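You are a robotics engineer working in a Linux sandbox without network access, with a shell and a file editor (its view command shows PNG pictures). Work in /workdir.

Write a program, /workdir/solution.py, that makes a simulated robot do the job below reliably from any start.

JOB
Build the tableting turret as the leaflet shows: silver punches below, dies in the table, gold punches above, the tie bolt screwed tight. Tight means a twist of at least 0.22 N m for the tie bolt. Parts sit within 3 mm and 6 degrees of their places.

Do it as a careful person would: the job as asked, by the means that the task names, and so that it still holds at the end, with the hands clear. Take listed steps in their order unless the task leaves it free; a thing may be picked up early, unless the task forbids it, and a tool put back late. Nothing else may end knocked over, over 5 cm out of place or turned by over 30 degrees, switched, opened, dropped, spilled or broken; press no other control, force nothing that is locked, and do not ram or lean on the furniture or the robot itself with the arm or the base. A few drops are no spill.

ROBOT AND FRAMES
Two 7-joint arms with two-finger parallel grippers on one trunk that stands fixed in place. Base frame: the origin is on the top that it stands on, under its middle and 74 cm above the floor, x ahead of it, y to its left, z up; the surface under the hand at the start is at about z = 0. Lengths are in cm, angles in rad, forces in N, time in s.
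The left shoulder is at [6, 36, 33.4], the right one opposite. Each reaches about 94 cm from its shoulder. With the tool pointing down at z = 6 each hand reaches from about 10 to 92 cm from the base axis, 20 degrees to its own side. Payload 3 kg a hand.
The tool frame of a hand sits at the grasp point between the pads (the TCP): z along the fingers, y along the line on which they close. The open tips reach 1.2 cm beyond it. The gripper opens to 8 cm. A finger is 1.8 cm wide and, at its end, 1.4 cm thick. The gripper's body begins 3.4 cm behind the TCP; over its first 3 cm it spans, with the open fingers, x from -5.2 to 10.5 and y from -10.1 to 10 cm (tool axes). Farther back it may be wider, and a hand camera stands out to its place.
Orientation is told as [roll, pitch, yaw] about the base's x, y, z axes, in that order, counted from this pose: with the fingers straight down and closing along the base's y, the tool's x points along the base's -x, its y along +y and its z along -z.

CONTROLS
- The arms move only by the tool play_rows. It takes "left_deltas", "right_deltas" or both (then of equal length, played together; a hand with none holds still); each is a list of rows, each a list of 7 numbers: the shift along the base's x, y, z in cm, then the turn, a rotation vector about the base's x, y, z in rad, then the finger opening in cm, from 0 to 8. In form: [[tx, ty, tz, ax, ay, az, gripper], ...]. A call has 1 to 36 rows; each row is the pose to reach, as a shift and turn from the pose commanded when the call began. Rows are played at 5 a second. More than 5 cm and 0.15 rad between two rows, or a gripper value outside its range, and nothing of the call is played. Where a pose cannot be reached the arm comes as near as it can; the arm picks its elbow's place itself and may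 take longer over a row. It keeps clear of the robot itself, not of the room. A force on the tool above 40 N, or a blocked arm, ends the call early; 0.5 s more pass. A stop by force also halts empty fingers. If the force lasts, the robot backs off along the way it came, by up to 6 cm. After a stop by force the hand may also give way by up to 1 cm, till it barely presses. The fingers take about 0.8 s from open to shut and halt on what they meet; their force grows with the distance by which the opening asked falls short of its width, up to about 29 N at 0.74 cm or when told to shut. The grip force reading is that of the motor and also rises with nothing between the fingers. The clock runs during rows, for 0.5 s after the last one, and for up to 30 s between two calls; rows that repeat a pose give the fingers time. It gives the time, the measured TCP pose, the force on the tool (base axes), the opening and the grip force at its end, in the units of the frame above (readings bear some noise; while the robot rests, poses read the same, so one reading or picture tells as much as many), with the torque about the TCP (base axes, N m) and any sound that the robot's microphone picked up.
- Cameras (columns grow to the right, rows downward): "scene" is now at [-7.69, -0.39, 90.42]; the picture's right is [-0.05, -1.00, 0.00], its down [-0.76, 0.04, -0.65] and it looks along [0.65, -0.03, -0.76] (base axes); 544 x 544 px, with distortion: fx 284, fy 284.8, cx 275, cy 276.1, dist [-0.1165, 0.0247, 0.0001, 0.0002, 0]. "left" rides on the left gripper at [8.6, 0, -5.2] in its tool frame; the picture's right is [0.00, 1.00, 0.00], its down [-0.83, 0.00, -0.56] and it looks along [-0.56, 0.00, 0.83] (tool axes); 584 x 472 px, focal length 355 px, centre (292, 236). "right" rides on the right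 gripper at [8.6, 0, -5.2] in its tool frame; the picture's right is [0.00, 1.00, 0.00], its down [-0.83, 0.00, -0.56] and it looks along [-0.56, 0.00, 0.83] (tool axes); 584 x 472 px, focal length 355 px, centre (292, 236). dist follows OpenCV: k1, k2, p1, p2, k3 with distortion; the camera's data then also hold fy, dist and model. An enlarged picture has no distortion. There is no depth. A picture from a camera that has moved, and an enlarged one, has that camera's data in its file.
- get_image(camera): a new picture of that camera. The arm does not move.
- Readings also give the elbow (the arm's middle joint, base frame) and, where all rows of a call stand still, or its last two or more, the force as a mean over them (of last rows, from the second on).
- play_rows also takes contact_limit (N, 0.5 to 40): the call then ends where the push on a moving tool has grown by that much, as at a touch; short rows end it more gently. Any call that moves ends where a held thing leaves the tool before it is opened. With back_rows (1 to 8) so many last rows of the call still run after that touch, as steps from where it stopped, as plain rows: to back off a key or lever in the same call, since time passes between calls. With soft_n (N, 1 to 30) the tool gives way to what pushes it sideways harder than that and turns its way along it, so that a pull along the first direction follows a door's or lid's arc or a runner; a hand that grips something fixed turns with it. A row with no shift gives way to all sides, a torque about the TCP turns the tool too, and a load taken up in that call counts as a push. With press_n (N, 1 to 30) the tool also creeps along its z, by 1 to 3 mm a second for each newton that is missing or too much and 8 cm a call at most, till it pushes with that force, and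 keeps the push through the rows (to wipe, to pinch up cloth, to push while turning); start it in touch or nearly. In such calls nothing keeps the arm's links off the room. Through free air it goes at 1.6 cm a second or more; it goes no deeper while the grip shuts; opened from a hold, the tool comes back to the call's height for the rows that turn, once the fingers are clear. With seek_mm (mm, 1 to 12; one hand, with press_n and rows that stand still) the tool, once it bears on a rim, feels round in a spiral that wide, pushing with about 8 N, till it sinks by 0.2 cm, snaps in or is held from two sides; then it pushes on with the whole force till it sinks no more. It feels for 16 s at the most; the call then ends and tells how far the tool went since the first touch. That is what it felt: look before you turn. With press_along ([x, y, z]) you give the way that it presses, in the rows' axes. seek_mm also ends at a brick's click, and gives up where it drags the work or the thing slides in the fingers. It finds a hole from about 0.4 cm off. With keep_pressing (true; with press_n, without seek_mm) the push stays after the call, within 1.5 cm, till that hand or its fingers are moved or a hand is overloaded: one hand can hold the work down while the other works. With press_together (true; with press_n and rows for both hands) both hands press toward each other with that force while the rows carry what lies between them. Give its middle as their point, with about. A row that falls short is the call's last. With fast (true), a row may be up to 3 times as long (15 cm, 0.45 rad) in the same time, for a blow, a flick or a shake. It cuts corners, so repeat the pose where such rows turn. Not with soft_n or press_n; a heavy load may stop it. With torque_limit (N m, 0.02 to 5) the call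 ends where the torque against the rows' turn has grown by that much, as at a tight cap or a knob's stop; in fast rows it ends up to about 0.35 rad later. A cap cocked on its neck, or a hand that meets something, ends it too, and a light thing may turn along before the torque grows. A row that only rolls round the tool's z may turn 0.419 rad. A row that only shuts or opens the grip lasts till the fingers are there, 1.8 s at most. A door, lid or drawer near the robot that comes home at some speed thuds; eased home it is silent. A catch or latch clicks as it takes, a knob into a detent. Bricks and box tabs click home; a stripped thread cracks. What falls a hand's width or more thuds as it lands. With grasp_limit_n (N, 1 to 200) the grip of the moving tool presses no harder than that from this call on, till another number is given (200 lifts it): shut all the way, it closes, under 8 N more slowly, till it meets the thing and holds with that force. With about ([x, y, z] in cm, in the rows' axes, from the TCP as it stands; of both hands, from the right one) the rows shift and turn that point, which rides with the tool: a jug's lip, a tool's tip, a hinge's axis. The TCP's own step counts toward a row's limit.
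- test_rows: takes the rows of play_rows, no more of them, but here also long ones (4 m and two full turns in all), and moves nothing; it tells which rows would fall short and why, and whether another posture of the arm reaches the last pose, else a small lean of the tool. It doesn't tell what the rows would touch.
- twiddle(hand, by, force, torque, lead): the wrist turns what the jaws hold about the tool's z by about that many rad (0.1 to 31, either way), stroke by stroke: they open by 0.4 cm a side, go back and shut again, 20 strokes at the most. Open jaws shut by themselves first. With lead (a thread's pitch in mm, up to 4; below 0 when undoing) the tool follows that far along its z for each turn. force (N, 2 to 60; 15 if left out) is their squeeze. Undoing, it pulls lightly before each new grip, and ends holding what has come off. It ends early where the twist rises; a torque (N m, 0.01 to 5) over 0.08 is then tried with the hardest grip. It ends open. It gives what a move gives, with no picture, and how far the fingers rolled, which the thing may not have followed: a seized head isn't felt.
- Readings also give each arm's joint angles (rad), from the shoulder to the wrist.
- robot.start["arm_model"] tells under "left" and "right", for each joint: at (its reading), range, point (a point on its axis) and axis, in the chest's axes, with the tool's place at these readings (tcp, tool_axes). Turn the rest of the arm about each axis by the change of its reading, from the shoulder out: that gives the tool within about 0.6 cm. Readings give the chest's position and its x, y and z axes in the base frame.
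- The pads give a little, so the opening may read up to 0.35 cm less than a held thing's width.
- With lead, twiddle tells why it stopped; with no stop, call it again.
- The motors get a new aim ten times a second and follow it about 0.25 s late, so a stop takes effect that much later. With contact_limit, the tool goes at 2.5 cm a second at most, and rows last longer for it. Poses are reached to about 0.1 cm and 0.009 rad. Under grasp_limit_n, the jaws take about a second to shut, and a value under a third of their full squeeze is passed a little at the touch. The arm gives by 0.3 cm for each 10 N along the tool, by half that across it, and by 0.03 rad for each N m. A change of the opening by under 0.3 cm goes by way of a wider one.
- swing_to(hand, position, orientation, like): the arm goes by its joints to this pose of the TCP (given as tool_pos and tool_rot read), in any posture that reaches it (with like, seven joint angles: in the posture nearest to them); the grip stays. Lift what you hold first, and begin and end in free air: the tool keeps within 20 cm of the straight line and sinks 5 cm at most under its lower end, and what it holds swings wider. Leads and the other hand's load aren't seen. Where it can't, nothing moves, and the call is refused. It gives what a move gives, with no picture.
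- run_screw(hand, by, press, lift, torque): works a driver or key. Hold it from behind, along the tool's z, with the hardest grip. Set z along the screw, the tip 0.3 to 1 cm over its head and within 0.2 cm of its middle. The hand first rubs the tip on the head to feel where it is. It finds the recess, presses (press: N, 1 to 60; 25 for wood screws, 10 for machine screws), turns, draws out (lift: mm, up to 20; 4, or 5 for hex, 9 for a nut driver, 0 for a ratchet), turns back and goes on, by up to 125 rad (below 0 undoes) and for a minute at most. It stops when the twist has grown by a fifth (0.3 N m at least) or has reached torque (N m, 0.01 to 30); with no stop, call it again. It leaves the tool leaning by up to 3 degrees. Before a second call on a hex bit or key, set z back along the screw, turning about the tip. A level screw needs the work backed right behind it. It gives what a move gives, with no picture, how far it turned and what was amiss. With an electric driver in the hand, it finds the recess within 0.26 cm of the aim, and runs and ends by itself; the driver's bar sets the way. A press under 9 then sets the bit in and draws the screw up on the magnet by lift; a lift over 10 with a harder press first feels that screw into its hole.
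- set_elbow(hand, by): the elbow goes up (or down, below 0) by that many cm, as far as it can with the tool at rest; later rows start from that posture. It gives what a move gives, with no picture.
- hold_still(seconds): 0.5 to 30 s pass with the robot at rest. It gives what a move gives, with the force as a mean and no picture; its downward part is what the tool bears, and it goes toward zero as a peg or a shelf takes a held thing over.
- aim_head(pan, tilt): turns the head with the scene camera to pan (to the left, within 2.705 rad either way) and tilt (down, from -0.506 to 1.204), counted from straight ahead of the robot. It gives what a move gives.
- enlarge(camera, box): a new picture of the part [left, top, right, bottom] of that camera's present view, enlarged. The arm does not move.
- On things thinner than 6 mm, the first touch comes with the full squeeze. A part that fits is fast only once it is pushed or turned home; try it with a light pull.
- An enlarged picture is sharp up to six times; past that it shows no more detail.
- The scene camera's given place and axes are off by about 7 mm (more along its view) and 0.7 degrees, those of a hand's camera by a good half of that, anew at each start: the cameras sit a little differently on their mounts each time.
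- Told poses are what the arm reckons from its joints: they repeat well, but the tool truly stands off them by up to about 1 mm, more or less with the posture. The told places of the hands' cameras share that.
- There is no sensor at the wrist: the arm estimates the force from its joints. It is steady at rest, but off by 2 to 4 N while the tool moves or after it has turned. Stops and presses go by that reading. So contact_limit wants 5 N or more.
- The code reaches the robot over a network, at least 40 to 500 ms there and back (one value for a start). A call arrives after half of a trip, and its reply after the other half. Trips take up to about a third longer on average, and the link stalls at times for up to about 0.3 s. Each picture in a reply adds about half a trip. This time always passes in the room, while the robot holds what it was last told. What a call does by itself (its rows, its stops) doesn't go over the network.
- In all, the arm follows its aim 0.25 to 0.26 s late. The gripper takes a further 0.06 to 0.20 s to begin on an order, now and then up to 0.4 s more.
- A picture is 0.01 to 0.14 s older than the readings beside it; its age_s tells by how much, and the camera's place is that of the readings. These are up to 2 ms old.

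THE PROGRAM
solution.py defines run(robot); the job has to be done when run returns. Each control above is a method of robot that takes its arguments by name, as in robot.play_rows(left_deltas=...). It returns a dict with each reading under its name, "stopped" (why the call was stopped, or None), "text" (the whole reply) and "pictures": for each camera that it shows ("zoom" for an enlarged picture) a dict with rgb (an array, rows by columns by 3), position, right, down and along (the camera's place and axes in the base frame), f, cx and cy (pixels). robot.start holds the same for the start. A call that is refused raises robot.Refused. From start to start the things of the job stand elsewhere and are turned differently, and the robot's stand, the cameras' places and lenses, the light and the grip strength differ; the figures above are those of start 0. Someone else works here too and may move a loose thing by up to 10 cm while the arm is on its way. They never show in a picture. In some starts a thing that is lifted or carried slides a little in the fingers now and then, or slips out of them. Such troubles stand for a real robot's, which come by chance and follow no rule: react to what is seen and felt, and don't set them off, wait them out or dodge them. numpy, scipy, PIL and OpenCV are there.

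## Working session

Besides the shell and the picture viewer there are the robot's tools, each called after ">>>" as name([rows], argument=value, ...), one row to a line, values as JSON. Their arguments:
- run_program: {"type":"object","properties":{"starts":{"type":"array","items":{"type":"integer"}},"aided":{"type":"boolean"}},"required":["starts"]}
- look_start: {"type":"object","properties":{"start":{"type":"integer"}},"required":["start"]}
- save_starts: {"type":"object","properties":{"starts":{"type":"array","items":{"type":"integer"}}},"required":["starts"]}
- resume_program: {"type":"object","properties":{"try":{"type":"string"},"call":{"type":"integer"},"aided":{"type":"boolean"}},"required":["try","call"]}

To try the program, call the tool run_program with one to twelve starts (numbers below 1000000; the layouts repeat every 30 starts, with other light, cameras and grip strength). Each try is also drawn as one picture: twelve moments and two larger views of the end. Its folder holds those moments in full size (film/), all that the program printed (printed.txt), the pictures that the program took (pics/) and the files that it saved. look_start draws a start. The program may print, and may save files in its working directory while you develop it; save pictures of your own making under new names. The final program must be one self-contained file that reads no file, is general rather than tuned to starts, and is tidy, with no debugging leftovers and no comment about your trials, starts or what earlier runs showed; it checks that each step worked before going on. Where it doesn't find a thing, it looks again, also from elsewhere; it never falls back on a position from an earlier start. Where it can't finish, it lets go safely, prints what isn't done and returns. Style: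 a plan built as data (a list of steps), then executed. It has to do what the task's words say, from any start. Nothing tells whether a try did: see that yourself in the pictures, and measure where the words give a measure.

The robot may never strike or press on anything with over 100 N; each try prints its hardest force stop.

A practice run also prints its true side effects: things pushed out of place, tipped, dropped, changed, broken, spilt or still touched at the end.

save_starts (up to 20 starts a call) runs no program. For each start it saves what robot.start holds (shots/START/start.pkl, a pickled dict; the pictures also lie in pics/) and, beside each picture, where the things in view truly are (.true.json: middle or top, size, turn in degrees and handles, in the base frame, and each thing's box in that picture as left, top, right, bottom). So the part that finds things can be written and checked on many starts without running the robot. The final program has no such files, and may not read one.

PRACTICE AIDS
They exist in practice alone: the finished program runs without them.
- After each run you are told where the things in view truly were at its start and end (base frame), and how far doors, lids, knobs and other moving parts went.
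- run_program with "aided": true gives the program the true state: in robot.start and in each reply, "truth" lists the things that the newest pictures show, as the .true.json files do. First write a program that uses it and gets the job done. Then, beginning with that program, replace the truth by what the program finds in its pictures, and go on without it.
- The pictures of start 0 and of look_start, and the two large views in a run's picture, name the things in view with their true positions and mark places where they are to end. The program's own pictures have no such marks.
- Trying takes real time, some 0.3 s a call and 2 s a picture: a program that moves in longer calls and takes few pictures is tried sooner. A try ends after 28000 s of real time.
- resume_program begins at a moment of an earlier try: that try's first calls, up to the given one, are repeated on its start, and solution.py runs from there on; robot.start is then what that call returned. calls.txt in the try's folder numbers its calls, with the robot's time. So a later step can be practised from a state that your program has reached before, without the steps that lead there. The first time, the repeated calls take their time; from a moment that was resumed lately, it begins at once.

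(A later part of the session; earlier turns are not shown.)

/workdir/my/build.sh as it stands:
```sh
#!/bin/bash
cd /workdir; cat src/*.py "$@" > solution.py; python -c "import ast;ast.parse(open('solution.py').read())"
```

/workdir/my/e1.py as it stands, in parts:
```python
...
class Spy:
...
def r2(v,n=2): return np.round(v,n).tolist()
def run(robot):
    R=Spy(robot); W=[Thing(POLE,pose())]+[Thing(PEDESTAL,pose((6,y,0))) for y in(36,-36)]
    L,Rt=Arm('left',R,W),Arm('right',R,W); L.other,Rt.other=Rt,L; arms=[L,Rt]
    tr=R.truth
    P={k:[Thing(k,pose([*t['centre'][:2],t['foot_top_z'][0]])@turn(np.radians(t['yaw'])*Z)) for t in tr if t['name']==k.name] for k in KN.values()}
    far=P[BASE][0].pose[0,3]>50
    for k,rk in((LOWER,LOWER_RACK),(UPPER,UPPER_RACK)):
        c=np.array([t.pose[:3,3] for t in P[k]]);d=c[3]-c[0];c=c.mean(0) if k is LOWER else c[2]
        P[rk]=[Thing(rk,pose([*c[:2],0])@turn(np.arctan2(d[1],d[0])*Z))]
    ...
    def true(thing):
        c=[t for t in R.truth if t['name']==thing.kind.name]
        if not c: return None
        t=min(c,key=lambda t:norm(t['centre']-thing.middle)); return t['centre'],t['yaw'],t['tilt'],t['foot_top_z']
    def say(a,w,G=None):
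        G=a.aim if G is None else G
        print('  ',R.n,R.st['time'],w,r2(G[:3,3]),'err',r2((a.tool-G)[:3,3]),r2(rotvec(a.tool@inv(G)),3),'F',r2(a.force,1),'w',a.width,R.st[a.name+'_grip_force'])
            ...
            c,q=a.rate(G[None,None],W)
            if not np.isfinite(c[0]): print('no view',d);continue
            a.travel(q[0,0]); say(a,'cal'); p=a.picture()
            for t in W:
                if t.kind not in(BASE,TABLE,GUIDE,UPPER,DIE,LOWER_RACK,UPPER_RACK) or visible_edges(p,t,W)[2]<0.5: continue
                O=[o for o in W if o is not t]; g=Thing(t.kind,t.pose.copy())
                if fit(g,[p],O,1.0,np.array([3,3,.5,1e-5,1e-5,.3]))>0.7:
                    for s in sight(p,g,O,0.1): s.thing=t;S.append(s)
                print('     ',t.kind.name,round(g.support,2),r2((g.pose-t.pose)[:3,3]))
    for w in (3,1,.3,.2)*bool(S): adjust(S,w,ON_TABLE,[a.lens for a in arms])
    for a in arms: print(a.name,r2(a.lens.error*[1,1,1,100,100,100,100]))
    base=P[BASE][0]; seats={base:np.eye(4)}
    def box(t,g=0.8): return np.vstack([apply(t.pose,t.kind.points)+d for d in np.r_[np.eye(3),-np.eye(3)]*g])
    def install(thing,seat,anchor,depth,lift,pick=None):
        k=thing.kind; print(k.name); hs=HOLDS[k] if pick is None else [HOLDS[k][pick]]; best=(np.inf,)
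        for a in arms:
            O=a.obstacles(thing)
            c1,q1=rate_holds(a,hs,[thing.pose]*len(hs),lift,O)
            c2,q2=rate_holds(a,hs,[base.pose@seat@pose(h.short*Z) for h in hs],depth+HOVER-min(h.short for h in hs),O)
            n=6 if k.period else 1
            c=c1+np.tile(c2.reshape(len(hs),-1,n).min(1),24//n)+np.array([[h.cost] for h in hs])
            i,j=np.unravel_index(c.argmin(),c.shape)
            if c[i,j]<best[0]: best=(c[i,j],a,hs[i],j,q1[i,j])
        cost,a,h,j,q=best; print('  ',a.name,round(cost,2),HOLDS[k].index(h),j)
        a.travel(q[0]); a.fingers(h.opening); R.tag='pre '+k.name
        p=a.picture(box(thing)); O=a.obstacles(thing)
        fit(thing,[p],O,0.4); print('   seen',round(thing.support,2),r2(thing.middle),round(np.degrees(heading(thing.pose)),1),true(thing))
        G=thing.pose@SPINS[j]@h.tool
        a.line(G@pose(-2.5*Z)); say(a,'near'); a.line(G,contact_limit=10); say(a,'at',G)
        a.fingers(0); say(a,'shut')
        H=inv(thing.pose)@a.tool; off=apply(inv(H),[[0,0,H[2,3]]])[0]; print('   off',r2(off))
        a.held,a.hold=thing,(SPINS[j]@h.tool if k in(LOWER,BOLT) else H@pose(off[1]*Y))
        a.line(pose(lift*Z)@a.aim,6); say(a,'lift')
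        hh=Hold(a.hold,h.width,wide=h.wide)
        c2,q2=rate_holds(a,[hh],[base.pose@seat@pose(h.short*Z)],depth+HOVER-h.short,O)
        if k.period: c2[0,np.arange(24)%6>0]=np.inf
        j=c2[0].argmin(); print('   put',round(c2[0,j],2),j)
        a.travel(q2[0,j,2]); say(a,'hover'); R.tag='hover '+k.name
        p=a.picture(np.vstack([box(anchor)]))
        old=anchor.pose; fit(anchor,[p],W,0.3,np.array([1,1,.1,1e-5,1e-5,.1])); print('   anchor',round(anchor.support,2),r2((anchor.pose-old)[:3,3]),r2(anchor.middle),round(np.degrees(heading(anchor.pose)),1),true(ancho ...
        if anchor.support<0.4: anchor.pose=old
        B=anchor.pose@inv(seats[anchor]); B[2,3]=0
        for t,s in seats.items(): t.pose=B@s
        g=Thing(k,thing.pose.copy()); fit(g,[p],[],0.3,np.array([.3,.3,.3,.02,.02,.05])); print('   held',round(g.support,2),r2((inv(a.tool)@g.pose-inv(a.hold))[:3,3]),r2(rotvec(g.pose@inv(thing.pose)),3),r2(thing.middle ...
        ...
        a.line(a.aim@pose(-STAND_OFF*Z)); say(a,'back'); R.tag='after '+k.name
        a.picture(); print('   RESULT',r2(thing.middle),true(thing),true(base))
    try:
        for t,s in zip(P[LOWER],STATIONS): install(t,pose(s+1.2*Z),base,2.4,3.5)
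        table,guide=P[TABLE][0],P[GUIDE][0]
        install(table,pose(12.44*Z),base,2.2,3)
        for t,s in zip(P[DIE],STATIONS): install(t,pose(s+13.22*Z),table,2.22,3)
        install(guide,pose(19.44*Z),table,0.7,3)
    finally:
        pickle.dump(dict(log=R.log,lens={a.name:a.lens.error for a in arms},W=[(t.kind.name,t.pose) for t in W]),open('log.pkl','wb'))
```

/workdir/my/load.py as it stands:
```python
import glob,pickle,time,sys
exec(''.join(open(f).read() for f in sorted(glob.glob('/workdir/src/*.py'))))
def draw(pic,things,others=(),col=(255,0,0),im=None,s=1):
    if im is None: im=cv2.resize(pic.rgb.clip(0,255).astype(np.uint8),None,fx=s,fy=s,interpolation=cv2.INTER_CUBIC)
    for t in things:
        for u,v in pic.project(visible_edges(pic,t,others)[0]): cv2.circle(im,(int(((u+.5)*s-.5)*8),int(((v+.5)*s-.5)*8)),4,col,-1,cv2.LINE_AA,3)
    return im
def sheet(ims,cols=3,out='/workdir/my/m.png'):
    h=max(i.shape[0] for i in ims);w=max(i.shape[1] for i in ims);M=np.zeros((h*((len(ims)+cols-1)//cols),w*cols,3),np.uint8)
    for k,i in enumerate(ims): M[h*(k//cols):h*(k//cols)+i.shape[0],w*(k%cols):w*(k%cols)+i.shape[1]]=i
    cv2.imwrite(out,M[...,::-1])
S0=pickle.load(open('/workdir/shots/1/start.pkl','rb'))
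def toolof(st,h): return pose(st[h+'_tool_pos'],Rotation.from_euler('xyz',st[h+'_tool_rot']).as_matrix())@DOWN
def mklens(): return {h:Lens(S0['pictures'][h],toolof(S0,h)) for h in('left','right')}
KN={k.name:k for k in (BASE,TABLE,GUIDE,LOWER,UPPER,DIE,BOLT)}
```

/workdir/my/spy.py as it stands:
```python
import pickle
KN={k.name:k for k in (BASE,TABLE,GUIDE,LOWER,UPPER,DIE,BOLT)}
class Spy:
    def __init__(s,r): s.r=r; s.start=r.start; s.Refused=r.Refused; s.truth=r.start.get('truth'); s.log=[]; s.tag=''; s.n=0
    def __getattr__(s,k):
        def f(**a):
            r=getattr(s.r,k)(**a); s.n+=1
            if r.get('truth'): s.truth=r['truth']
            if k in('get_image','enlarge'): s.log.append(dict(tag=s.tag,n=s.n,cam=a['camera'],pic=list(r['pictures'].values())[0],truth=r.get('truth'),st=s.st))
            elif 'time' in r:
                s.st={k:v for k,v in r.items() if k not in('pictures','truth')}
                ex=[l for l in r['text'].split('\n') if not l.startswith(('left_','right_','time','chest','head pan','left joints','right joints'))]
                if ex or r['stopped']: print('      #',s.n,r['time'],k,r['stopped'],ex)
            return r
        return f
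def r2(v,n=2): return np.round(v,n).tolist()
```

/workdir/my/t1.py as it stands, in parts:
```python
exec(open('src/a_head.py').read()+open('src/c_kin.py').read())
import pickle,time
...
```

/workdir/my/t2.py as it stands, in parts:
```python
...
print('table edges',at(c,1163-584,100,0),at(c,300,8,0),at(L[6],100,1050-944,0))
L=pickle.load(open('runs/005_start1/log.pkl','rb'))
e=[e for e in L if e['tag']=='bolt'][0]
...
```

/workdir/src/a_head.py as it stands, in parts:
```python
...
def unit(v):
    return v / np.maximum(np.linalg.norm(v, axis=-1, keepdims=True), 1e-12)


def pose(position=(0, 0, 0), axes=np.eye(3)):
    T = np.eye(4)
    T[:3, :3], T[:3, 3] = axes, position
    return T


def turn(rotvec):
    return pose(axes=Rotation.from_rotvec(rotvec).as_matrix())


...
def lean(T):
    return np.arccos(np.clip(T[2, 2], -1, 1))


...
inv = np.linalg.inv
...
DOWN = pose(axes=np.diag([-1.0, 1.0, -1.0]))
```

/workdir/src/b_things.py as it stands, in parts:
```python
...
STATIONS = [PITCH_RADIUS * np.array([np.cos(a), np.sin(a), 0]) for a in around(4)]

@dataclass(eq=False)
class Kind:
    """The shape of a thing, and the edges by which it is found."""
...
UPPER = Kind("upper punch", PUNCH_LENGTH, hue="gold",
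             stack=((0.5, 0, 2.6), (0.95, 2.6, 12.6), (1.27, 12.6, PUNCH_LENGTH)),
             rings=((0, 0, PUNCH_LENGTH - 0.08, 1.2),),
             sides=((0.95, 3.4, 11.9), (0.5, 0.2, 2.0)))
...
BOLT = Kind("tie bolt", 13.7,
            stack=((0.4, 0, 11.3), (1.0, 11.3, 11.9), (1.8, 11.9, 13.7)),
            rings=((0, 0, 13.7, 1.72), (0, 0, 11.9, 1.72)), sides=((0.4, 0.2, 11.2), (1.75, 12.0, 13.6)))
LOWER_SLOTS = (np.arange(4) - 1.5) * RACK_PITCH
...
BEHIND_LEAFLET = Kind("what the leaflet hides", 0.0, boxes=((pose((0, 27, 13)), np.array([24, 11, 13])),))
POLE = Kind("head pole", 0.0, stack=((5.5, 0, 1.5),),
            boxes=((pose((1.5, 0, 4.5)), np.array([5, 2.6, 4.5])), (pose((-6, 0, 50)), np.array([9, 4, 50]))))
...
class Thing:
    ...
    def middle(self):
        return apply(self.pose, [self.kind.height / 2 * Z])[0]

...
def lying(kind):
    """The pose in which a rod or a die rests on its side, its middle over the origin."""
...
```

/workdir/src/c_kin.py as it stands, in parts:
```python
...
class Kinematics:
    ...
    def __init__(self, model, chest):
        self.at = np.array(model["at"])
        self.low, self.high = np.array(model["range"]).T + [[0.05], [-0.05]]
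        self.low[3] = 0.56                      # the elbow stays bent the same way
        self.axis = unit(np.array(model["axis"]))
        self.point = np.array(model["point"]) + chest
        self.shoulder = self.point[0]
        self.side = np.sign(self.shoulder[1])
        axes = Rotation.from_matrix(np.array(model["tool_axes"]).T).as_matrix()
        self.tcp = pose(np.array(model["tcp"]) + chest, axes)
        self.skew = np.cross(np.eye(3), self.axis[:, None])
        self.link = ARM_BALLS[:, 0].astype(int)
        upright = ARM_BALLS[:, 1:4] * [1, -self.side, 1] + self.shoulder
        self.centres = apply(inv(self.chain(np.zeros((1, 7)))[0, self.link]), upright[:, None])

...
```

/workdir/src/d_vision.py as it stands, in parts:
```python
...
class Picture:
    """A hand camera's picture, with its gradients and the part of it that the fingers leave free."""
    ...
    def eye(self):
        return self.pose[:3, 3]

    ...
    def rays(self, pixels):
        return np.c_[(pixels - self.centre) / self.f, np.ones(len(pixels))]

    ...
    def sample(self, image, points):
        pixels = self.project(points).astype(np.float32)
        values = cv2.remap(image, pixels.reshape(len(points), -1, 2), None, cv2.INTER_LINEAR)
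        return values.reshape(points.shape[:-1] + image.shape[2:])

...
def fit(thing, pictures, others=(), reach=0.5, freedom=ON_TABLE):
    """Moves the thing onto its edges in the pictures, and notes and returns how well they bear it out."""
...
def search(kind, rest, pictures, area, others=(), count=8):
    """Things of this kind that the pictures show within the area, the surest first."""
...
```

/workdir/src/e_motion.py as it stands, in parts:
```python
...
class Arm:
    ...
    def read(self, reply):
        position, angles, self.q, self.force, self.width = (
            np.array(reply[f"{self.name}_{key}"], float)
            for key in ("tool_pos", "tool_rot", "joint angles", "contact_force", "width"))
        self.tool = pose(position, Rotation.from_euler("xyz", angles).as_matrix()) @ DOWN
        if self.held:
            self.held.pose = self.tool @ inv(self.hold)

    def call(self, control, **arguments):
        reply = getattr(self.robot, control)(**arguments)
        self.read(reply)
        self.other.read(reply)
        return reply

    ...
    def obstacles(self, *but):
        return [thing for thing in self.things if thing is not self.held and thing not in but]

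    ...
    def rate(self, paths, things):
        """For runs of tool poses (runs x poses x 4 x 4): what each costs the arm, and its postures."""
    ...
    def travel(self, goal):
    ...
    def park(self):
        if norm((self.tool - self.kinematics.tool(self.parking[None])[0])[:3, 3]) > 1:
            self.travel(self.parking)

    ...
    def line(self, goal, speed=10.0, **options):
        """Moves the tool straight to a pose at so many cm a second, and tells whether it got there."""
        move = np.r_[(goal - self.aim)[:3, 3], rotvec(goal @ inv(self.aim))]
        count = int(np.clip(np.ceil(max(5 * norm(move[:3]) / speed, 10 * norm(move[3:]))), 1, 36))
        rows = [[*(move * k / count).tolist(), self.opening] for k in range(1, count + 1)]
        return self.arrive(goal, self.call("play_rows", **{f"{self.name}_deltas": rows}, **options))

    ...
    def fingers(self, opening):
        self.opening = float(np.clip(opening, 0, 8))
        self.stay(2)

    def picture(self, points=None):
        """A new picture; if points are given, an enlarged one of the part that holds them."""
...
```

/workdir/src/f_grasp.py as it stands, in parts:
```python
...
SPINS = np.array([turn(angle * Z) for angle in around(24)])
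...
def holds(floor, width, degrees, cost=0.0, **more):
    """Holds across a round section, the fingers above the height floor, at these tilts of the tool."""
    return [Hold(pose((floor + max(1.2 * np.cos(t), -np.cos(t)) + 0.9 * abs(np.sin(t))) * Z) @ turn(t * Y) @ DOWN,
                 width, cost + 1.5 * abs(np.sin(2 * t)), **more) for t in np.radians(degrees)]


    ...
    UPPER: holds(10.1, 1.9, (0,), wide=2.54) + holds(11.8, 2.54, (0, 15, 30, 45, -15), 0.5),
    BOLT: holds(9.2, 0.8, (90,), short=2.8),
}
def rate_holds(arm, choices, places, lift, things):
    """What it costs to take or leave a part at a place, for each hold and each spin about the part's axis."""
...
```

View /workdir/my/m.png

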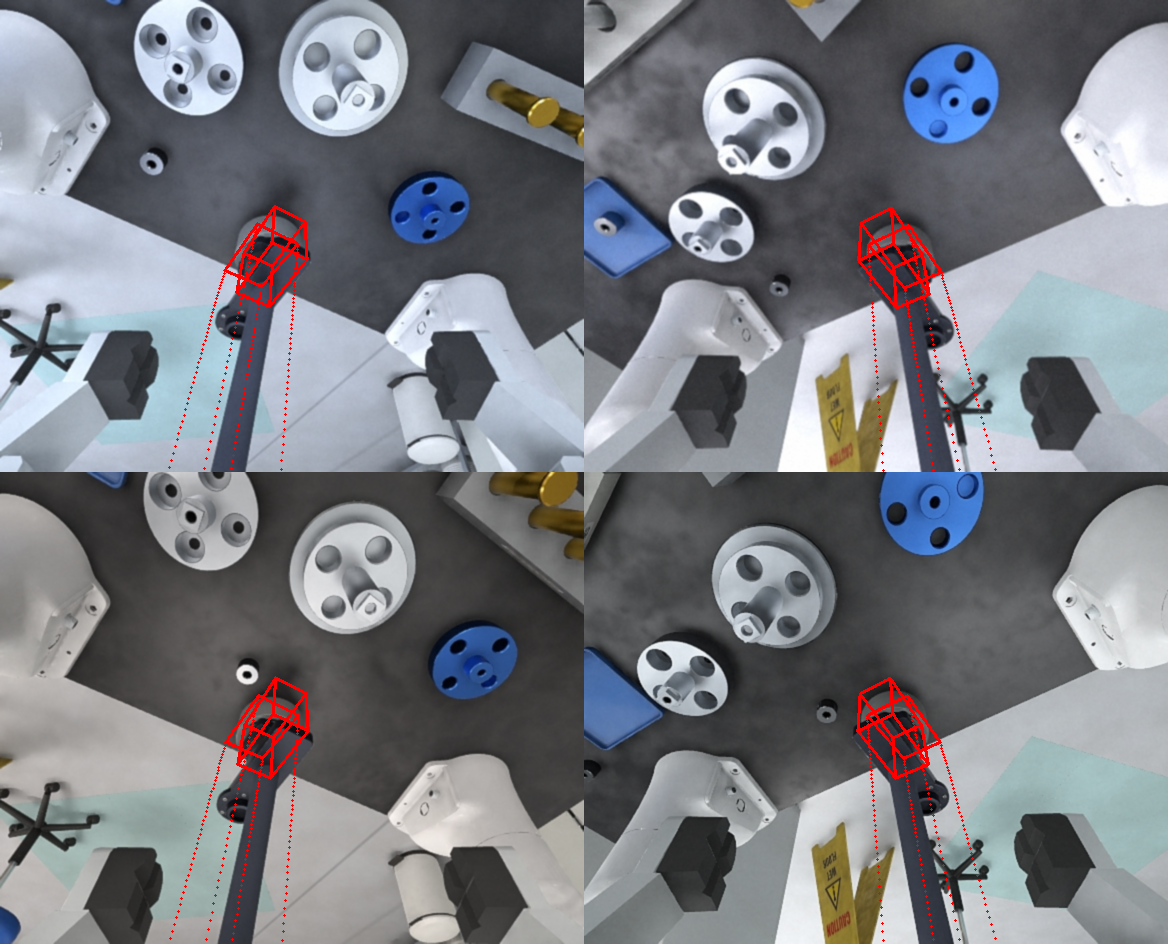

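```bash
cd /workdir; python - <<'E'
exec(open('/workdir/my/load.py').read())
D=pickle.load(open('runs/008_start19/log.pkl','rb'));ln=mklens()
P=[Picture(e['pic'],ln[e['cam']],8) for e in D['log'] if e['tag']=='pole']
def ray(p,u,v): return p.pose[:3,:3]@p.rays(np.array([[u,v]]))[0]
n=np.cross(ray(P[1],348,470),ray(P[1],327,320))
for u,v in((252,305),(248,330),(238,400),(228,470)):
    r=ray(P[0],u,v);print((P[0].eye+r*((P[1].eye-P[0].eye)@n)/(r@n)).round(1))
def tri(a,b):
    r0,r1=ray(P[0],*a),ray(P[1],*b);t=np.linalg.lstsq(np.c_[r0,-r1],P[1].eye-P[0].eye,rcond=None)[0];print((P[0].eye+r0*t[0]).round(1),(P[1].eye+r1*t[1]).round(1))
tri((234,320),(936-584,327))
for u,v in((108,125),(75,193),(386,338),(422,286)):
    r=ray(P[0],u,v);print((P[0].eye+r*(1-P[0].eye[2])/r[2]).round(1))
sheet([cv2.resize(p.rgb[190:400,a:a+200].clip(0,255).astype(np.uint8),None,fx=3,fy=3,interpolation=cv2.INTER_CUBIC) for p,a in zip(P,(160,220))],2)
E
```

```text
[-2.9  0.3 10.7]
[-3.2  0.3 14.7]
[-3.7  0.3 23.8]
[-4.   0.2 30.4]
[-10.5  -0.1   7.3] [-11.2  -0.1   8. ]
[ 6.5 26.2  1. ]
[-5.4 27.7  1. ]
[ -7. -29.   1.]
[  6.4 -25.7   1. ]
```

View /workdir/my/m.png

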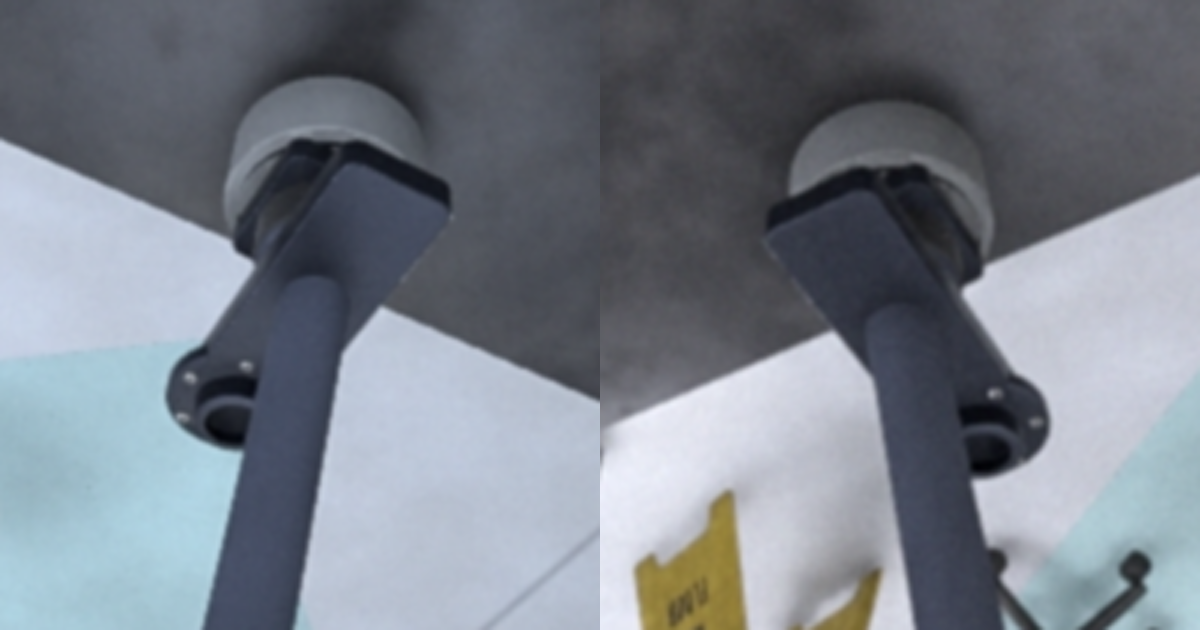

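```bash
cd /workdir; python - <<'E'
s=open('src/b_things.py').read()
a=s.index('POLE = Kind');b=s.index('@dataclass(eq=False)\nclass Thing')
s=s[:a]+'''POLE = Kind("head pole", 0.0, stack=((5.2, 0, 5),),
            boxes=((pose((-4, 0, 7)), np.array([9.5, 3.8, 3])),
                   (pose((-5, 0, 50)) @ turn(-0.056 * Y), np.array([3.4, 3.4, 48]))))
PEDESTAL = Kind("arm pedestal", 0.0, stack=((10.2, 0, 14), (9, 14, 39)),
                boxes=((pose((-5, 0, 0)), np.array([9, 11, 3])), (pose((-6, 0, 5)), np.array([8, 10, 5]))))


'''+s[b:]
open('src/b_things.py','w').write(s)
s=open('src/c_kin.py').read()
s=s.replace("self.low[3] = 0.56                      # the elbow stays bent the same way","self.low[3], self.high[3] = 0.56, 2.94  # the elbow neither flips nor folds shut")
open('src/c_kin.py','w').write(s)
E
python - <<'E'
exec(open('/workdir/my/load.py').read())
D=pickle.load(open('runs/005_start1/log.pkl','rb'));ln=mklens()
print([(i,e['tag'],round(e['pic']['f'])) for i,e in enumerate(D)][-8:])
P=[Picture(e['pic'],ln[e['cam']],8) for e in D[-5:-2]]
f=search(BOLT,lying(BOLT),P[:1],np.array([[15,-56],[48,-25.]]));b=f[0];fit(b,P,[],0.2);print(b.support,b.middle,np.degrees(lean(b.pose)))
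ims=[draw(p,[b]) for p in P]
# rectified along the axis
p=P[0];side=unit(np.cross(b.pose[:3,2],p.eye-b.middle));zz,ss=np.meshgrid(np.arange(-1,15,.01),np.arange(-2.2,2.2,.01))
pts=b.pose[:3,3]+zz[...,None]*b.pose[:3,2]+ss[...,None]*side;R=p.sample(p.rgb,pts)
for q in P[1:]:
    r=q.sample(q.rgb,pts);m=q.sample(q.free,pts)>0;R[m]=r[m]
R=R.astype(np.uint8).copy()
for z in range(15): cv2.line(R,(100*(z+1),0),(100*(z+1),25),(255,0,0));cv2.putText(R,str(z),(100*(z+1)+3,20),0,.5,(255,255,0))
sheet([np.hstack(ims),R],1)
E
```

```text
[(28, 'guide', 883), (29, 'guide', 883), (30, 'guide', 883), (31, 'bolt', 711), (32, 'bolt', 1906), (33, 'bolt', 1906), (34, '', 355), (35, 'upper', 806)]
0.5496563712783427 [ 31.86188464 -40.89215319   1.1981909 ] 83.2963935181052
```

View /workdir/my/m.png

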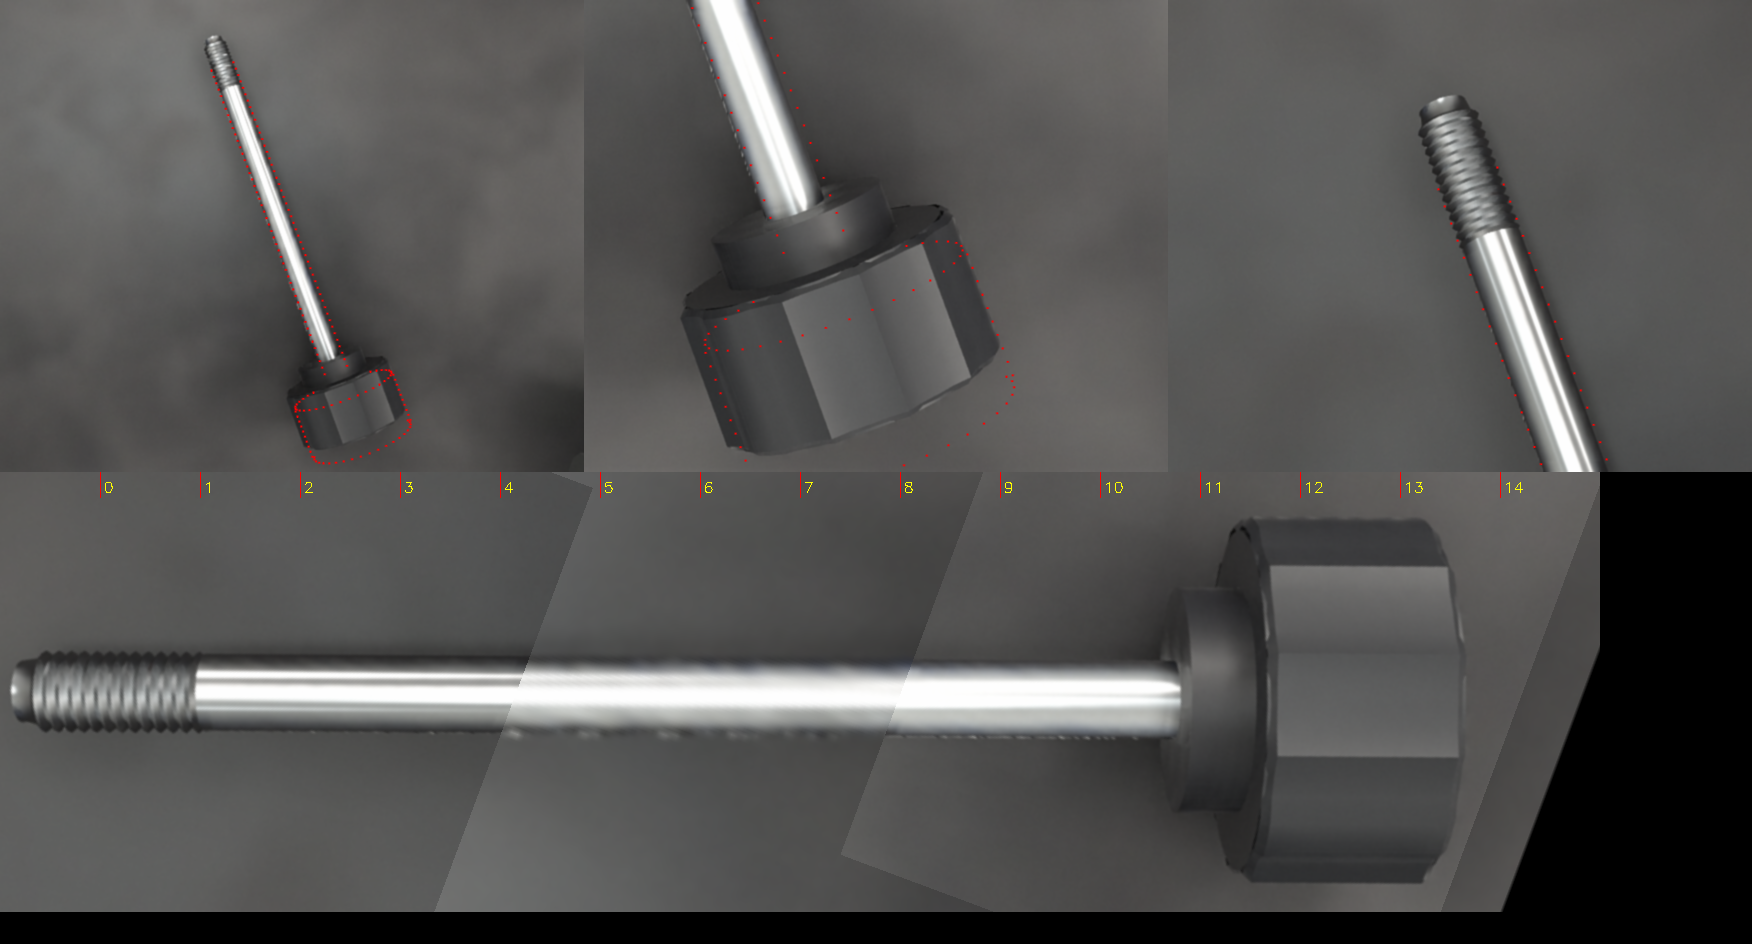

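```bash
cd /workdir; python - <<'E'
s=open('src/b_things.py').read()
s=s.replace('''stack=((0.4, 0, 11.3), (1.0, 11.3, 11.9), (1.8, 11.9, 13.7)),
            rings=((0, 0, 13.7, 1.72), (0, 0, 11.9, 1.72)), sides=((0.4, 0.2, 11.2), (1.75, 12.0, 13.6)))''','''stack=((0.4, 0, 11.25), (1.08, 11.25, 11.9), (1.8, 11.9, 13.7)),
            rings=((0, 0, 13.65, 1.72), (0, 0, 11.95, 1.72), (0, 0, 11.25, 1.05), (0, 0, 11.2, 0.4), (0, 0, 0, 0.3)),
            sides=((0.37, 0.2, 11.2), (1.75, 12.0, 13.6)))''')
open('src/b_things.py','w').write(s)
s=open('src/f_grasp.py').read()
s=s.replace("holds(9.2, 0.8, (90,), short=2.8)","holds(8.7, 0.8, (90,), short=3.2)")
open('src/f_grasp.py','w').write(s)
s=open('my/e1.py').read()
s=s[s.index('def run(robot)'):]
s=s.replace("+np.array([[h.cost] for h in hs])","+np.array([[h.cost] for h in hs])+(0.8 if a.side*thing.middle[1]<0 else 0)")
s=s.replace('''    finally:''','''        a=max(arms,key=lambda a:a.side*bolt.middle[1]); R.tag='bolt'
        G=pose([*bolt.middle[:2],16])@SPINS@turn(0.3*Y)@DOWN; c,q=a.rate(G[:,None],W); a.travel(q[c.argmin(),0]); p=a.picture()
        f=search(BOLT,lying(BOLT),[p],np.array([bolt.middle[:2]-16,bolt.middle[:2]+16]),a.obstacles(bolt)); bolt.pose=f[0].pose; print([(r2(x.middle),r2(x.support)) for x in f],true(bolt))
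        install(bolt,pose(12.59*Z),guide,11.25,3)
        hs=holds(12.0,3.5,(0,)); o=[(a,*rate_holds(a,hs,[bolt.pose@pose(0.5*Z)],1,a.obstacles(bolt))) for a in arms]
        a,c,q=min(o,key=lambda x:x[1].min()); c=c[0]+0.3*abs(q[0,:,1,6]-(a.kinematics.low[6]+a.kinematics.high[6])/2); j=c.argmin(); a.travel(q[0,j,0]); a.fingers(5); R.tag='knob'; a.picture(box(guide))
        z=true(bolt)[3][1]; print(true(bolt))
        a.line(pose((z-26.29)*Z)@bolt.pose@SPINS[j]@hs[0].tool,contact_limit=8); say(a,'knob')
        for i in range(4):
            r=a.call('twiddle',hand=a.name,by=31,force=15,torque=0.35,lead=1.25); say(a,'twiddled'); a.picture(box(guide)); print(true(bolt),true(base))
            if r['stopped']: break
        a.aim=a.tool; a.fingers(5); a.line(pose(7*Z)@a.aim); say(a,'up')
        for t,s,pk in zip(P[UPPER],STATIONS,(0,1,3,0)): install(t,pose(s+14.54*Z),guide,7.1,6,pk)
        for a in arms: a.park()
    finally:''')
open('my/e1.py','w').write(s)
E
my/build.sh my/spy.py my/e1.py
```

```text
(no output)
```

>>> run_program(starts=[1], aided=true)

```text
start 1: the program crashed; ended at 66 s after 37 calls; force stops 0; side effects: none; picture: runs/011_start1/film.png
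truly, at the start (base frame, cm): turret base middle [25.5, 3.0, 6.6], turned -90.0 degrees; die table middle [16.1, 18.7, 3.9], turned -91.0 degrees; punch guide middle [24.9, -18.3, 2.2], turned -100.0 degrees; lower punch middle [41.5, 34.3, 7.5], turned -87.0 degrees; ring die middle [40.2, 2.8, 1.1], turned 176.0 degrees; upper punch middle [45.9, -5.3, 7.5], turned -102.0 degrees; lower punch middle [41.8, 28.8, 7.5], turned -87.0 degrees; ring die middle [25.1, 34.6, 1.5], turned 137.0 degrees; upper punch middle [44.7, -10.7, 7.5], turned -102.0 degrees; lower punch middle [42.1, 23.3, 7.5], turned -87.0 degrees; ring die middle [28.4, 14.2, 1.1], turned 115.0 degrees; upper punch middle [43.5, -16.1, 7.5], turned -102.0 degrees; lower punch middle [42.5, 17.9, 7.5], turned -87.0 degrees; ring die middle [35.8, 42.3, 1.1], turned 82.0 degrees; upper punch middle [42.3, -21.4, 7.5], turned -102.0 degrees; tie bolt middle [31.5, -40.8, 1.2], turned 117.0 degrees
truly, at the end (base frame, cm): turret base middle [25.5, 3.0, 6.6], turned -90.0 degrees; die table middle [16.1, 18.7, 3.9], turned -91.0 degrees; punch guide middle [24.9, -18.3, 2.2], turned -100.0 degrees; lower punch middle [41.4, 34.3, 7.5], turned -85.0 degrees; ring die middle [40.2, 2.8, 1.1], turned 176.0 degrees; upper punch middle [45.9, -5.3, 7.5], turned -102.0 degrees; lower punch middle [41.8, 28.8, 7.5], turned -87.0 degrees; ring die middle [25.1, 34.6, 1.5], turned 137.0 degrees; upper punch middle [44.7, -10.7, 7.5], turned -102.0 degrees; lower punch middle [42.1, 23.3, 7.5], turned -87.0 degrees; ring die middle [28.4, 14.2, 1.1], turned 115.0 degrees; upper punch middle [43.5, -16.1, 7.5], turned -102.0 degrees; lower punch middle [42.5, 17.9, 7.5], turned -87.0 degrees; ring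 die middle [35.8, 42.3, 1.1], turned 82.0 degrees; upper punch middle [42.3, -21.4, 7.5], turned -102.0 degrees; tie bolt middle [31.5, -40.8, 1.2], turned 117.0 degrees
[0.54, -0.37, 0.87]
      ring die 0.86 [0.1, 0.27, -0.49]
      ring die 0.89 [-0.14, 0.79, -0.52]
      ring die 0.88 [0.02, 0.13, -0.18]
      ring die 0.75 [-0.51, 3.62, -1.65]
      upper punch block 0.96 [0.27, -0.2, 0.13]
   25 45.8 cal [43.5, -16.1, 24.0] err [-0.02, 0.05, -0.0] [-0.001, -0.003, -0.002] F [1.6, -1.5, 2.6] w 7.99 0.0
      punch guide 0.95 [0.18, 0.25, 0.37]
      upper punch 0.97 [-0.07, 0.46, -0.03]
      upper punch 0.95 [0.15, 0.3, 0.31]
      upper punch 0.95 [0.01, 0.3, 0.04]
      upper punch 0.94 [-0.11, 0.04, -0.05]
      ring die 0.8 [-0.14, 0.54, -0.39]
      upper punch block 0.95 [0.06, 0.32, 0.14]
left [-0.11, 0.1, 0.17, -0.53, 0.25, 0.62, 0.63]
right [0.27, 0.11, 0.36, -0.21, -0.13, 0.19, 0.05]
lower punch
   left 0.82 0 3
   seen 0.66 [41.33, 34.22, 7.47] -87.0 ([41.5, 34.3, 7.5], -87.0, 0, [0.8, 14.1])
   33 60.2 near [41.33, 34.22, 15.8] err [-0.04, 0.05, -0.01] [-0.0, 0.0, -0.004] F [-0.2, -1.2, 0.2] w 2.41 0.1
   34 62.0 at [41.33, 34.22, 13.3] err [-0.03, 0.04, -0.0] [-0.0, 0.0, -0.004] F [-1.2, 0.6, 1.3] w 2.41 0.1
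   35 63.5 shut [41.33, 34.22, 13.3] err [-0.02, 0.05, -0.0] [0.0, -0.003, -0.004] F [-0.1, 1.1, 1.3] w 1.07 26.4
   off [-0.05, -0.02, 0.0]
   36 64.8 lift [41.33, 34.22, 16.8] err [0.01, -0.0, 0.07] [-0.0, 0.0, -0.004] F [-1.1, 0.8, 0.2] w 0.0 0.1
   put 0.2 21
      # 37 66.1 swing_to stopped (left hand): the held thing left the tool; the commanded pose is now the measured one ['stopped (left hand): the held thing left the tool; the commanded pose is now the measured one']
Traceback (most recent call last):
  File "solution.py", line 955, in run
    for t,s in zip(P[LOWER],STATIONS): install(t,pose(s+1.2*Z),base,2.4,3.5)
                                       ~~~~~~~^^^^^^^^^^^^^^^^^^^^^^^^^^^^^^
  File "solution.py", line 937, in install
    a.travel(q2[0,j,2]); say(a,'hover'); R.tag='hover '+k.name
    ~~~~~~~~^^^^^^^^^^^
  File "solution.py", line 761, in travel
    self.swing(posture)
    ~~~~~~~~~~^^^^^^^^^
  File "solution.py", line 750, in swing
    raise Trouble(f"the {self.name} arm was stopped on its way: {reply['stopped']}")
<run_path>.Trouble: the left arm was stopped on its way: stopped (left hand): the held thing left the tool; the commanded pose is now the measured one
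```

```bash
cd /workdir; python - <<'E'
s=open('my/e1.py').read()
s=s.replace("""say(a,'lift')
""","""say(a,'lift')
        if a.width<h.width-0.5:
            a.held=None; thing.pose=G@inv(a.hold); a.line(pose(4*Z)@a.aim); a.fingers(h.opening); return install(thing,seat,anchor,depth,lift,pick)
""").replace("                print('     ',t.kind.name","                0 and print('     ',t.kind.name")
open('my/e1.py','w').write(s)
E
my/build.sh my/spy.py my/e1.py
```

```text
(no output)
```

>>> run_program(starts=[1], aided=true)

```text
start 1: the program crashed; ended at 271 s after 154 calls; force stops 0; side effects: none; picture: runs/012_start1/film.png
truly, at the start (base frame, cm): turret base middle [25.5, 3.0, 6.6], turned -90.0 degrees; die table middle [16.1, 18.7, 3.9], turned -91.0 degrees; punch guide middle [24.9, -18.3, 2.2], turned -100.0 degrees; lower punch middle [41.5, 34.3, 7.5], turned -87.0 degrees; ring die middle [40.2, 2.8, 1.1], turned 176.0 degrees; upper punch middle [45.9, -5.3, 7.5], turned -102.0 degrees; lower punch middle [41.8, 28.8, 7.5], turned -87.0 degrees; ring die middle [25.1, 34.6, 1.5], turned 137.0 degrees; upper punch middle [44.7, -10.7, 7.5], turned -102.0 degrees; lower punch middle [42.1, 23.3, 7.5], turned -87.0 degrees; ring die middle [28.4, 14.2, 1.1], turned 115.0 degrees; upper punch middle [43.5, -16.1, 7.5], turned -102.0 degrees; lower punch middle [42.5, 17.9, 7.5], turned -87.0 degrees; ring die middle [35.8, 42.3, 1.1], turned 82.0 degrees; upper punch middle [42.3, -21.4, 7.5], turned -102.0 degrees; tie bolt middle [31.5, -40.8, 1.2], turned 117.0 degrees
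truly, at the end (base frame, cm): turret base middle [25.5, 3.0, 6.6], turned -90.0 degrees; die table middle [25.5, 3.0, 16.3], turned 0.0 degrees; punch guide middle [24.9, -18.3, 2.2], turned -100.0 degrees; lower punch middle [25.5, -0.8, 7.9], turned -134.0 degrees; ring die middle [25.5, -0.8, 14.3], turned 60.0 degrees; upper punch middle [45.9, -5.3, 7.5], turned -102.0 degrees; lower punch middle [29.3, 3.0, 7.9], turned 136.0 degrees; ring die middle [40.1, -8.6, 1.1], turned 177.0 degrees; upper punch middle [44.7, -10.7, 7.5], turned -102.0 degrees; lower punch middle [25.5, 6.8, 7.9], turned -59.0 degrees; ring die middle [28.4, 14.2, 1.1], turned 115.0 degrees; upper punch middle [43.5, -16.1, 7.5], turned -102.0 degrees; lower punch middle [21.7, 2.9, 7.9], turned 104.0 degrees; ring die middle [35.8, 42.3, 1.1], turned 82.0 degrees; upper punch middle [42.3, -21.4, 7.5], turned -102.0 degrees; tie bolt middle [31.5, -40.8, 1.2], turned 117.0 degrees
, -0.4] w 2.92 26.5
   134 230.4 in [25.39, -0.98, 15.85] err [-0.05, 0.02, 1.55] [0.003, 0.002, 0.004] F [0.6, 0.4, 1.4] w 2.92 26.1
   135 231.6 down [25.39, -0.98, 15.85] err [-0.03, 0.08, 1.12] [0.007, 0.002, 0.005] F [0.3, 3.0, 2.1] w 2.92 25.8
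   136 233.1 open [25.39, -0.98, 15.85] err [-0.03, -0.02, 1.11] [-0.002, 0.003, -0.004] F [0.1, -0.1, -0.1] w 4.4 0.2
   137 234.7 back [26.0, -2.04, 23.84] err [-0.03, 0.04, 0.01] [-0.002, 0.003, -0.004] F [-0.3, 0.3, -0.9] w 4.4 0.1
   RESULT [25.38, -0.97, 14.33] ([25.5, -0.8, 14.3], 60.0, 0, [13.2, 15.4]) ([25.5, 3.0, 6.6], -90.0, 0, [0.0, 13.1])
ring die
   right 3.34 2 0
   seen 0.92 [25.14, 34.49, 1.51] 152.2 ([25.1, 34.6, 1.5], 137.0, 0, [0.4, 2.6])
   146 252.0 near [25.53, 34.29, 5.5] err [-0.01, -0.03, 0.01] [-0.0, -0.0, -0.001] F [-0.2, 0.3, -2.1] w 4.48 0.1
   147 253.8 at [25.14, 34.49, 3.04] err [-0.09, 0.0, -0.05] [-0.0, -0.0, -0.001] F [-0.1, -0.4, 2.8] w 4.48 0.2
   148 255.3 shut [25.14, 34.49, 3.04] err [-0.06, 0.0, -0.01] [0.001, -0.001, -0.002] F [0.1, -0.8, 2.9] w 2.89 26.0
   off [0.06, -0.03, -0.01]
   149 256.7 lift [25.14, 34.49, 6.04] err [0.04, 0.0, 0.01] [-0.0, -0.0, -0.003] F [-1.3, -1.4, -1.3] w 2.89 26.3
   put 0.44 20
      # 154 270.7 swing_to stopped (right hand): the held thing left the tool; the commanded pose is now the measured one ['heard: thud, thud', 'stopped (right hand): the held thing left the tool; the commanded pose is now the measured one']
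Traceback (most recent call last):
  File "solution.py", line 960, in run
    for t,s in zip(P[DIE],STATIONS): install(t,pose(s+13.22*Z),table,2.22,3)
                                     ~~~~~~~^^^^^^^^^^^^^^^^^^^^^^^^^^^^^^^^
  File "solution.py", line 939, in install
    a.travel(q2[0,j,2]); say(a,'hover'); R.tag='hover '+k.name
    ~~~~~~~~^^^^^^^^^^^
  File "solution.py", line 761, in travel
    self.swing(posture)
    ~~~~~~~~~~^^^^^^^^^
  File "solution.py", line 742, in swing
    return self.swing(goal)
           ~~~~~~~~~~^^^^^^
  File "solution.py", line 750, in swing
    raise Trouble(f"the {self.name} arm was stopped on its way: {reply['stopped']}")
<run_path>.Trouble: the right arm was stopped on its way: stopped (right hand): the held thing left the tool; the commanded pose is now the measured one
```

```bash
cd /workdir; grep -n "lift\|^[a-z]\|held\|#" runs/012_start1/printed.txt | cut -c1-190; tail -12 runs/012_start1/calls.txt
```

```text
11:left [-0.1, 0.11, 0.17, -0.55, 0.22, 0.58, 0.53]
12:right [0.28, 0.12, 0.38, -0.24, -0.13, 0.12, -0.07]
13:lower punch
20:   36 64.4 lift [41.34, 34.24, 16.8] err [-0.07, -0.01, 0.01] [0.002, 0.001, -0.003] F [-1.6, 1.8, -3.1] w 1.07 26.1
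24:   held 0.83 [-0.26, -0.02, -0.0] [-0.003, -0.001, -0.0] [25.3, -0.88, 14.24] -135.6 ([25.3, -0.9, 14.2], -135.0, 0, [7.6, 20.9])
27:      # 43 76.0 play_rows stopped in row 6 (left hand): the force on the tool changed by as much as was asked; the commanded pose now lies on the row's line, as far along as the tool got 
32:lower punch
39:   53 89.7 lift [41.8, 28.6, 16.8] err [-0.08, 0.05, 0.01] [-0.0, 0.003, -0.004] F [0.5, -0.4, -2.5] w 1.07 26.4
43:   held 0.88 [0.77, 0.03, -0.0] [-0.001, -0.009, -0.0] [29.26, 2.87, 14.3] 135.0 ([29.4, 2.9, 14.3], 136.0, 0, [7.6, 20.9])
46:      # 60 102.1 play_rows stopped in row 6 (left hand): the force on the tool changed by as much as was asked; the commanded pose now lies on the row's line, as far along as the tool got
51:lower punch
58:   73 124.8 lift [42.02, 23.28, 16.8] err [0.0, -0.03, 0.01] [-0.003, 0.001, 0.0] F [0.7, -0.9, -3.3] w 1.07 26.1
62:   held 0.97 [-0.13, 0.07, -0.0] [-0.002, -0.001, 0.0] [25.46, 6.63, 14.26] -60.3 ([25.5, 6.8, 14.3], -60.0, 0, [7.6, 20.9])
65:      # 78 133.7 play_rows stopped in row 6 (right hand): the force on the tool changed by as much as was asked; the commanded pose now lies on the row's line, as far along as the tool go
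70:lower punch
77:   90 152.7 lift [42.47, 17.67, 16.8] err [0.02, 0.03, -0.01] [0.001, 0.003, 0.001] F [-0.6, -1.3, -2.9] w 1.07 26.1
81:   held 0.89 [-0.07, 0.05, -0.0] [-0.001, 0.002, -0.0] [21.66, 2.92, 14.3] 105.0 ([21.7, 3.0, 14.3], 105.0, 0, [7.6, 20.9])
84:      # 97 165.7 play_rows stopped in row 6 (left hand): the force on the tool changed by as much as was asked; the commanded pose now lies on the row's line, as far along as the tool got
89:die table
96:   110 188.7 lift [16.04, 18.7, 8.69] err [0.03, -0.06, 0.03] [-0.001, 0.002, -0.004] F [1.2, -1.0, -6.9] w 2.96 26.1
100:   held 0.72 [0.17, -0.06, 0.05] [0.023, -0.014, -0.004] [25.46, 2.87, 22.52] -0.3 ([25.5, 2.9, 22.5], 0.0, 0, [18.6, 26.4])
103:      # 117 200.5 play_rows stopped in row 6 (right hand): the force on the tool changed by as much as was asked; the commanded pose now lies on the row's line, as far along as the tool 
108:ring die
115:   129 221.8 lift [40.19, 2.55, 5.64] err [-0.07, 0.04, 0.0] [-0.001, 0.001, 0.002] F [0.0, 0.9, -0.7] w 2.92 25.9
119:   held 0.0 [-0.0, -0.0, 0.0] [0.0, 0.0, 0.0] [25.48, -0.94, 20.54] 45.0 ([25.6, -1.1, 20.5], 58.0, 0, [19.4, 21.6])
126:ring die
133:   149 256.7 lift [25.14, 34.49, 6.04] err [0.04, 0.0, 0.01] [-0.0, -0.0, -0.003] F [-1.3, -1.4, -1.3] w 2.89 26.3
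135:      # 154 270.7 swing_to stopped (right hand): the held thing left the tool; the commanded pose is now the measured one ['heard: thud, thud', 'stopped (right hand): the held thing left
155:<run_path>.Trouble: the right arm was stopped on its way: stopped (right hand): the held thing left the tool; the commanded pose is now the measured one
143 249.1 s swing_to
144 250.2 s play_rows
145 250.5 s enlarge
146 252.0 s play_rows
147 253.8 s play_rows
148 255.3 s play_rows
149 256.7 s play_rows
150 260.2 s swing_to
151 262.3 s swing_to
152 264.4 s swing_to
153 267.6 s swing_to
154 270.7 s swing_to
```

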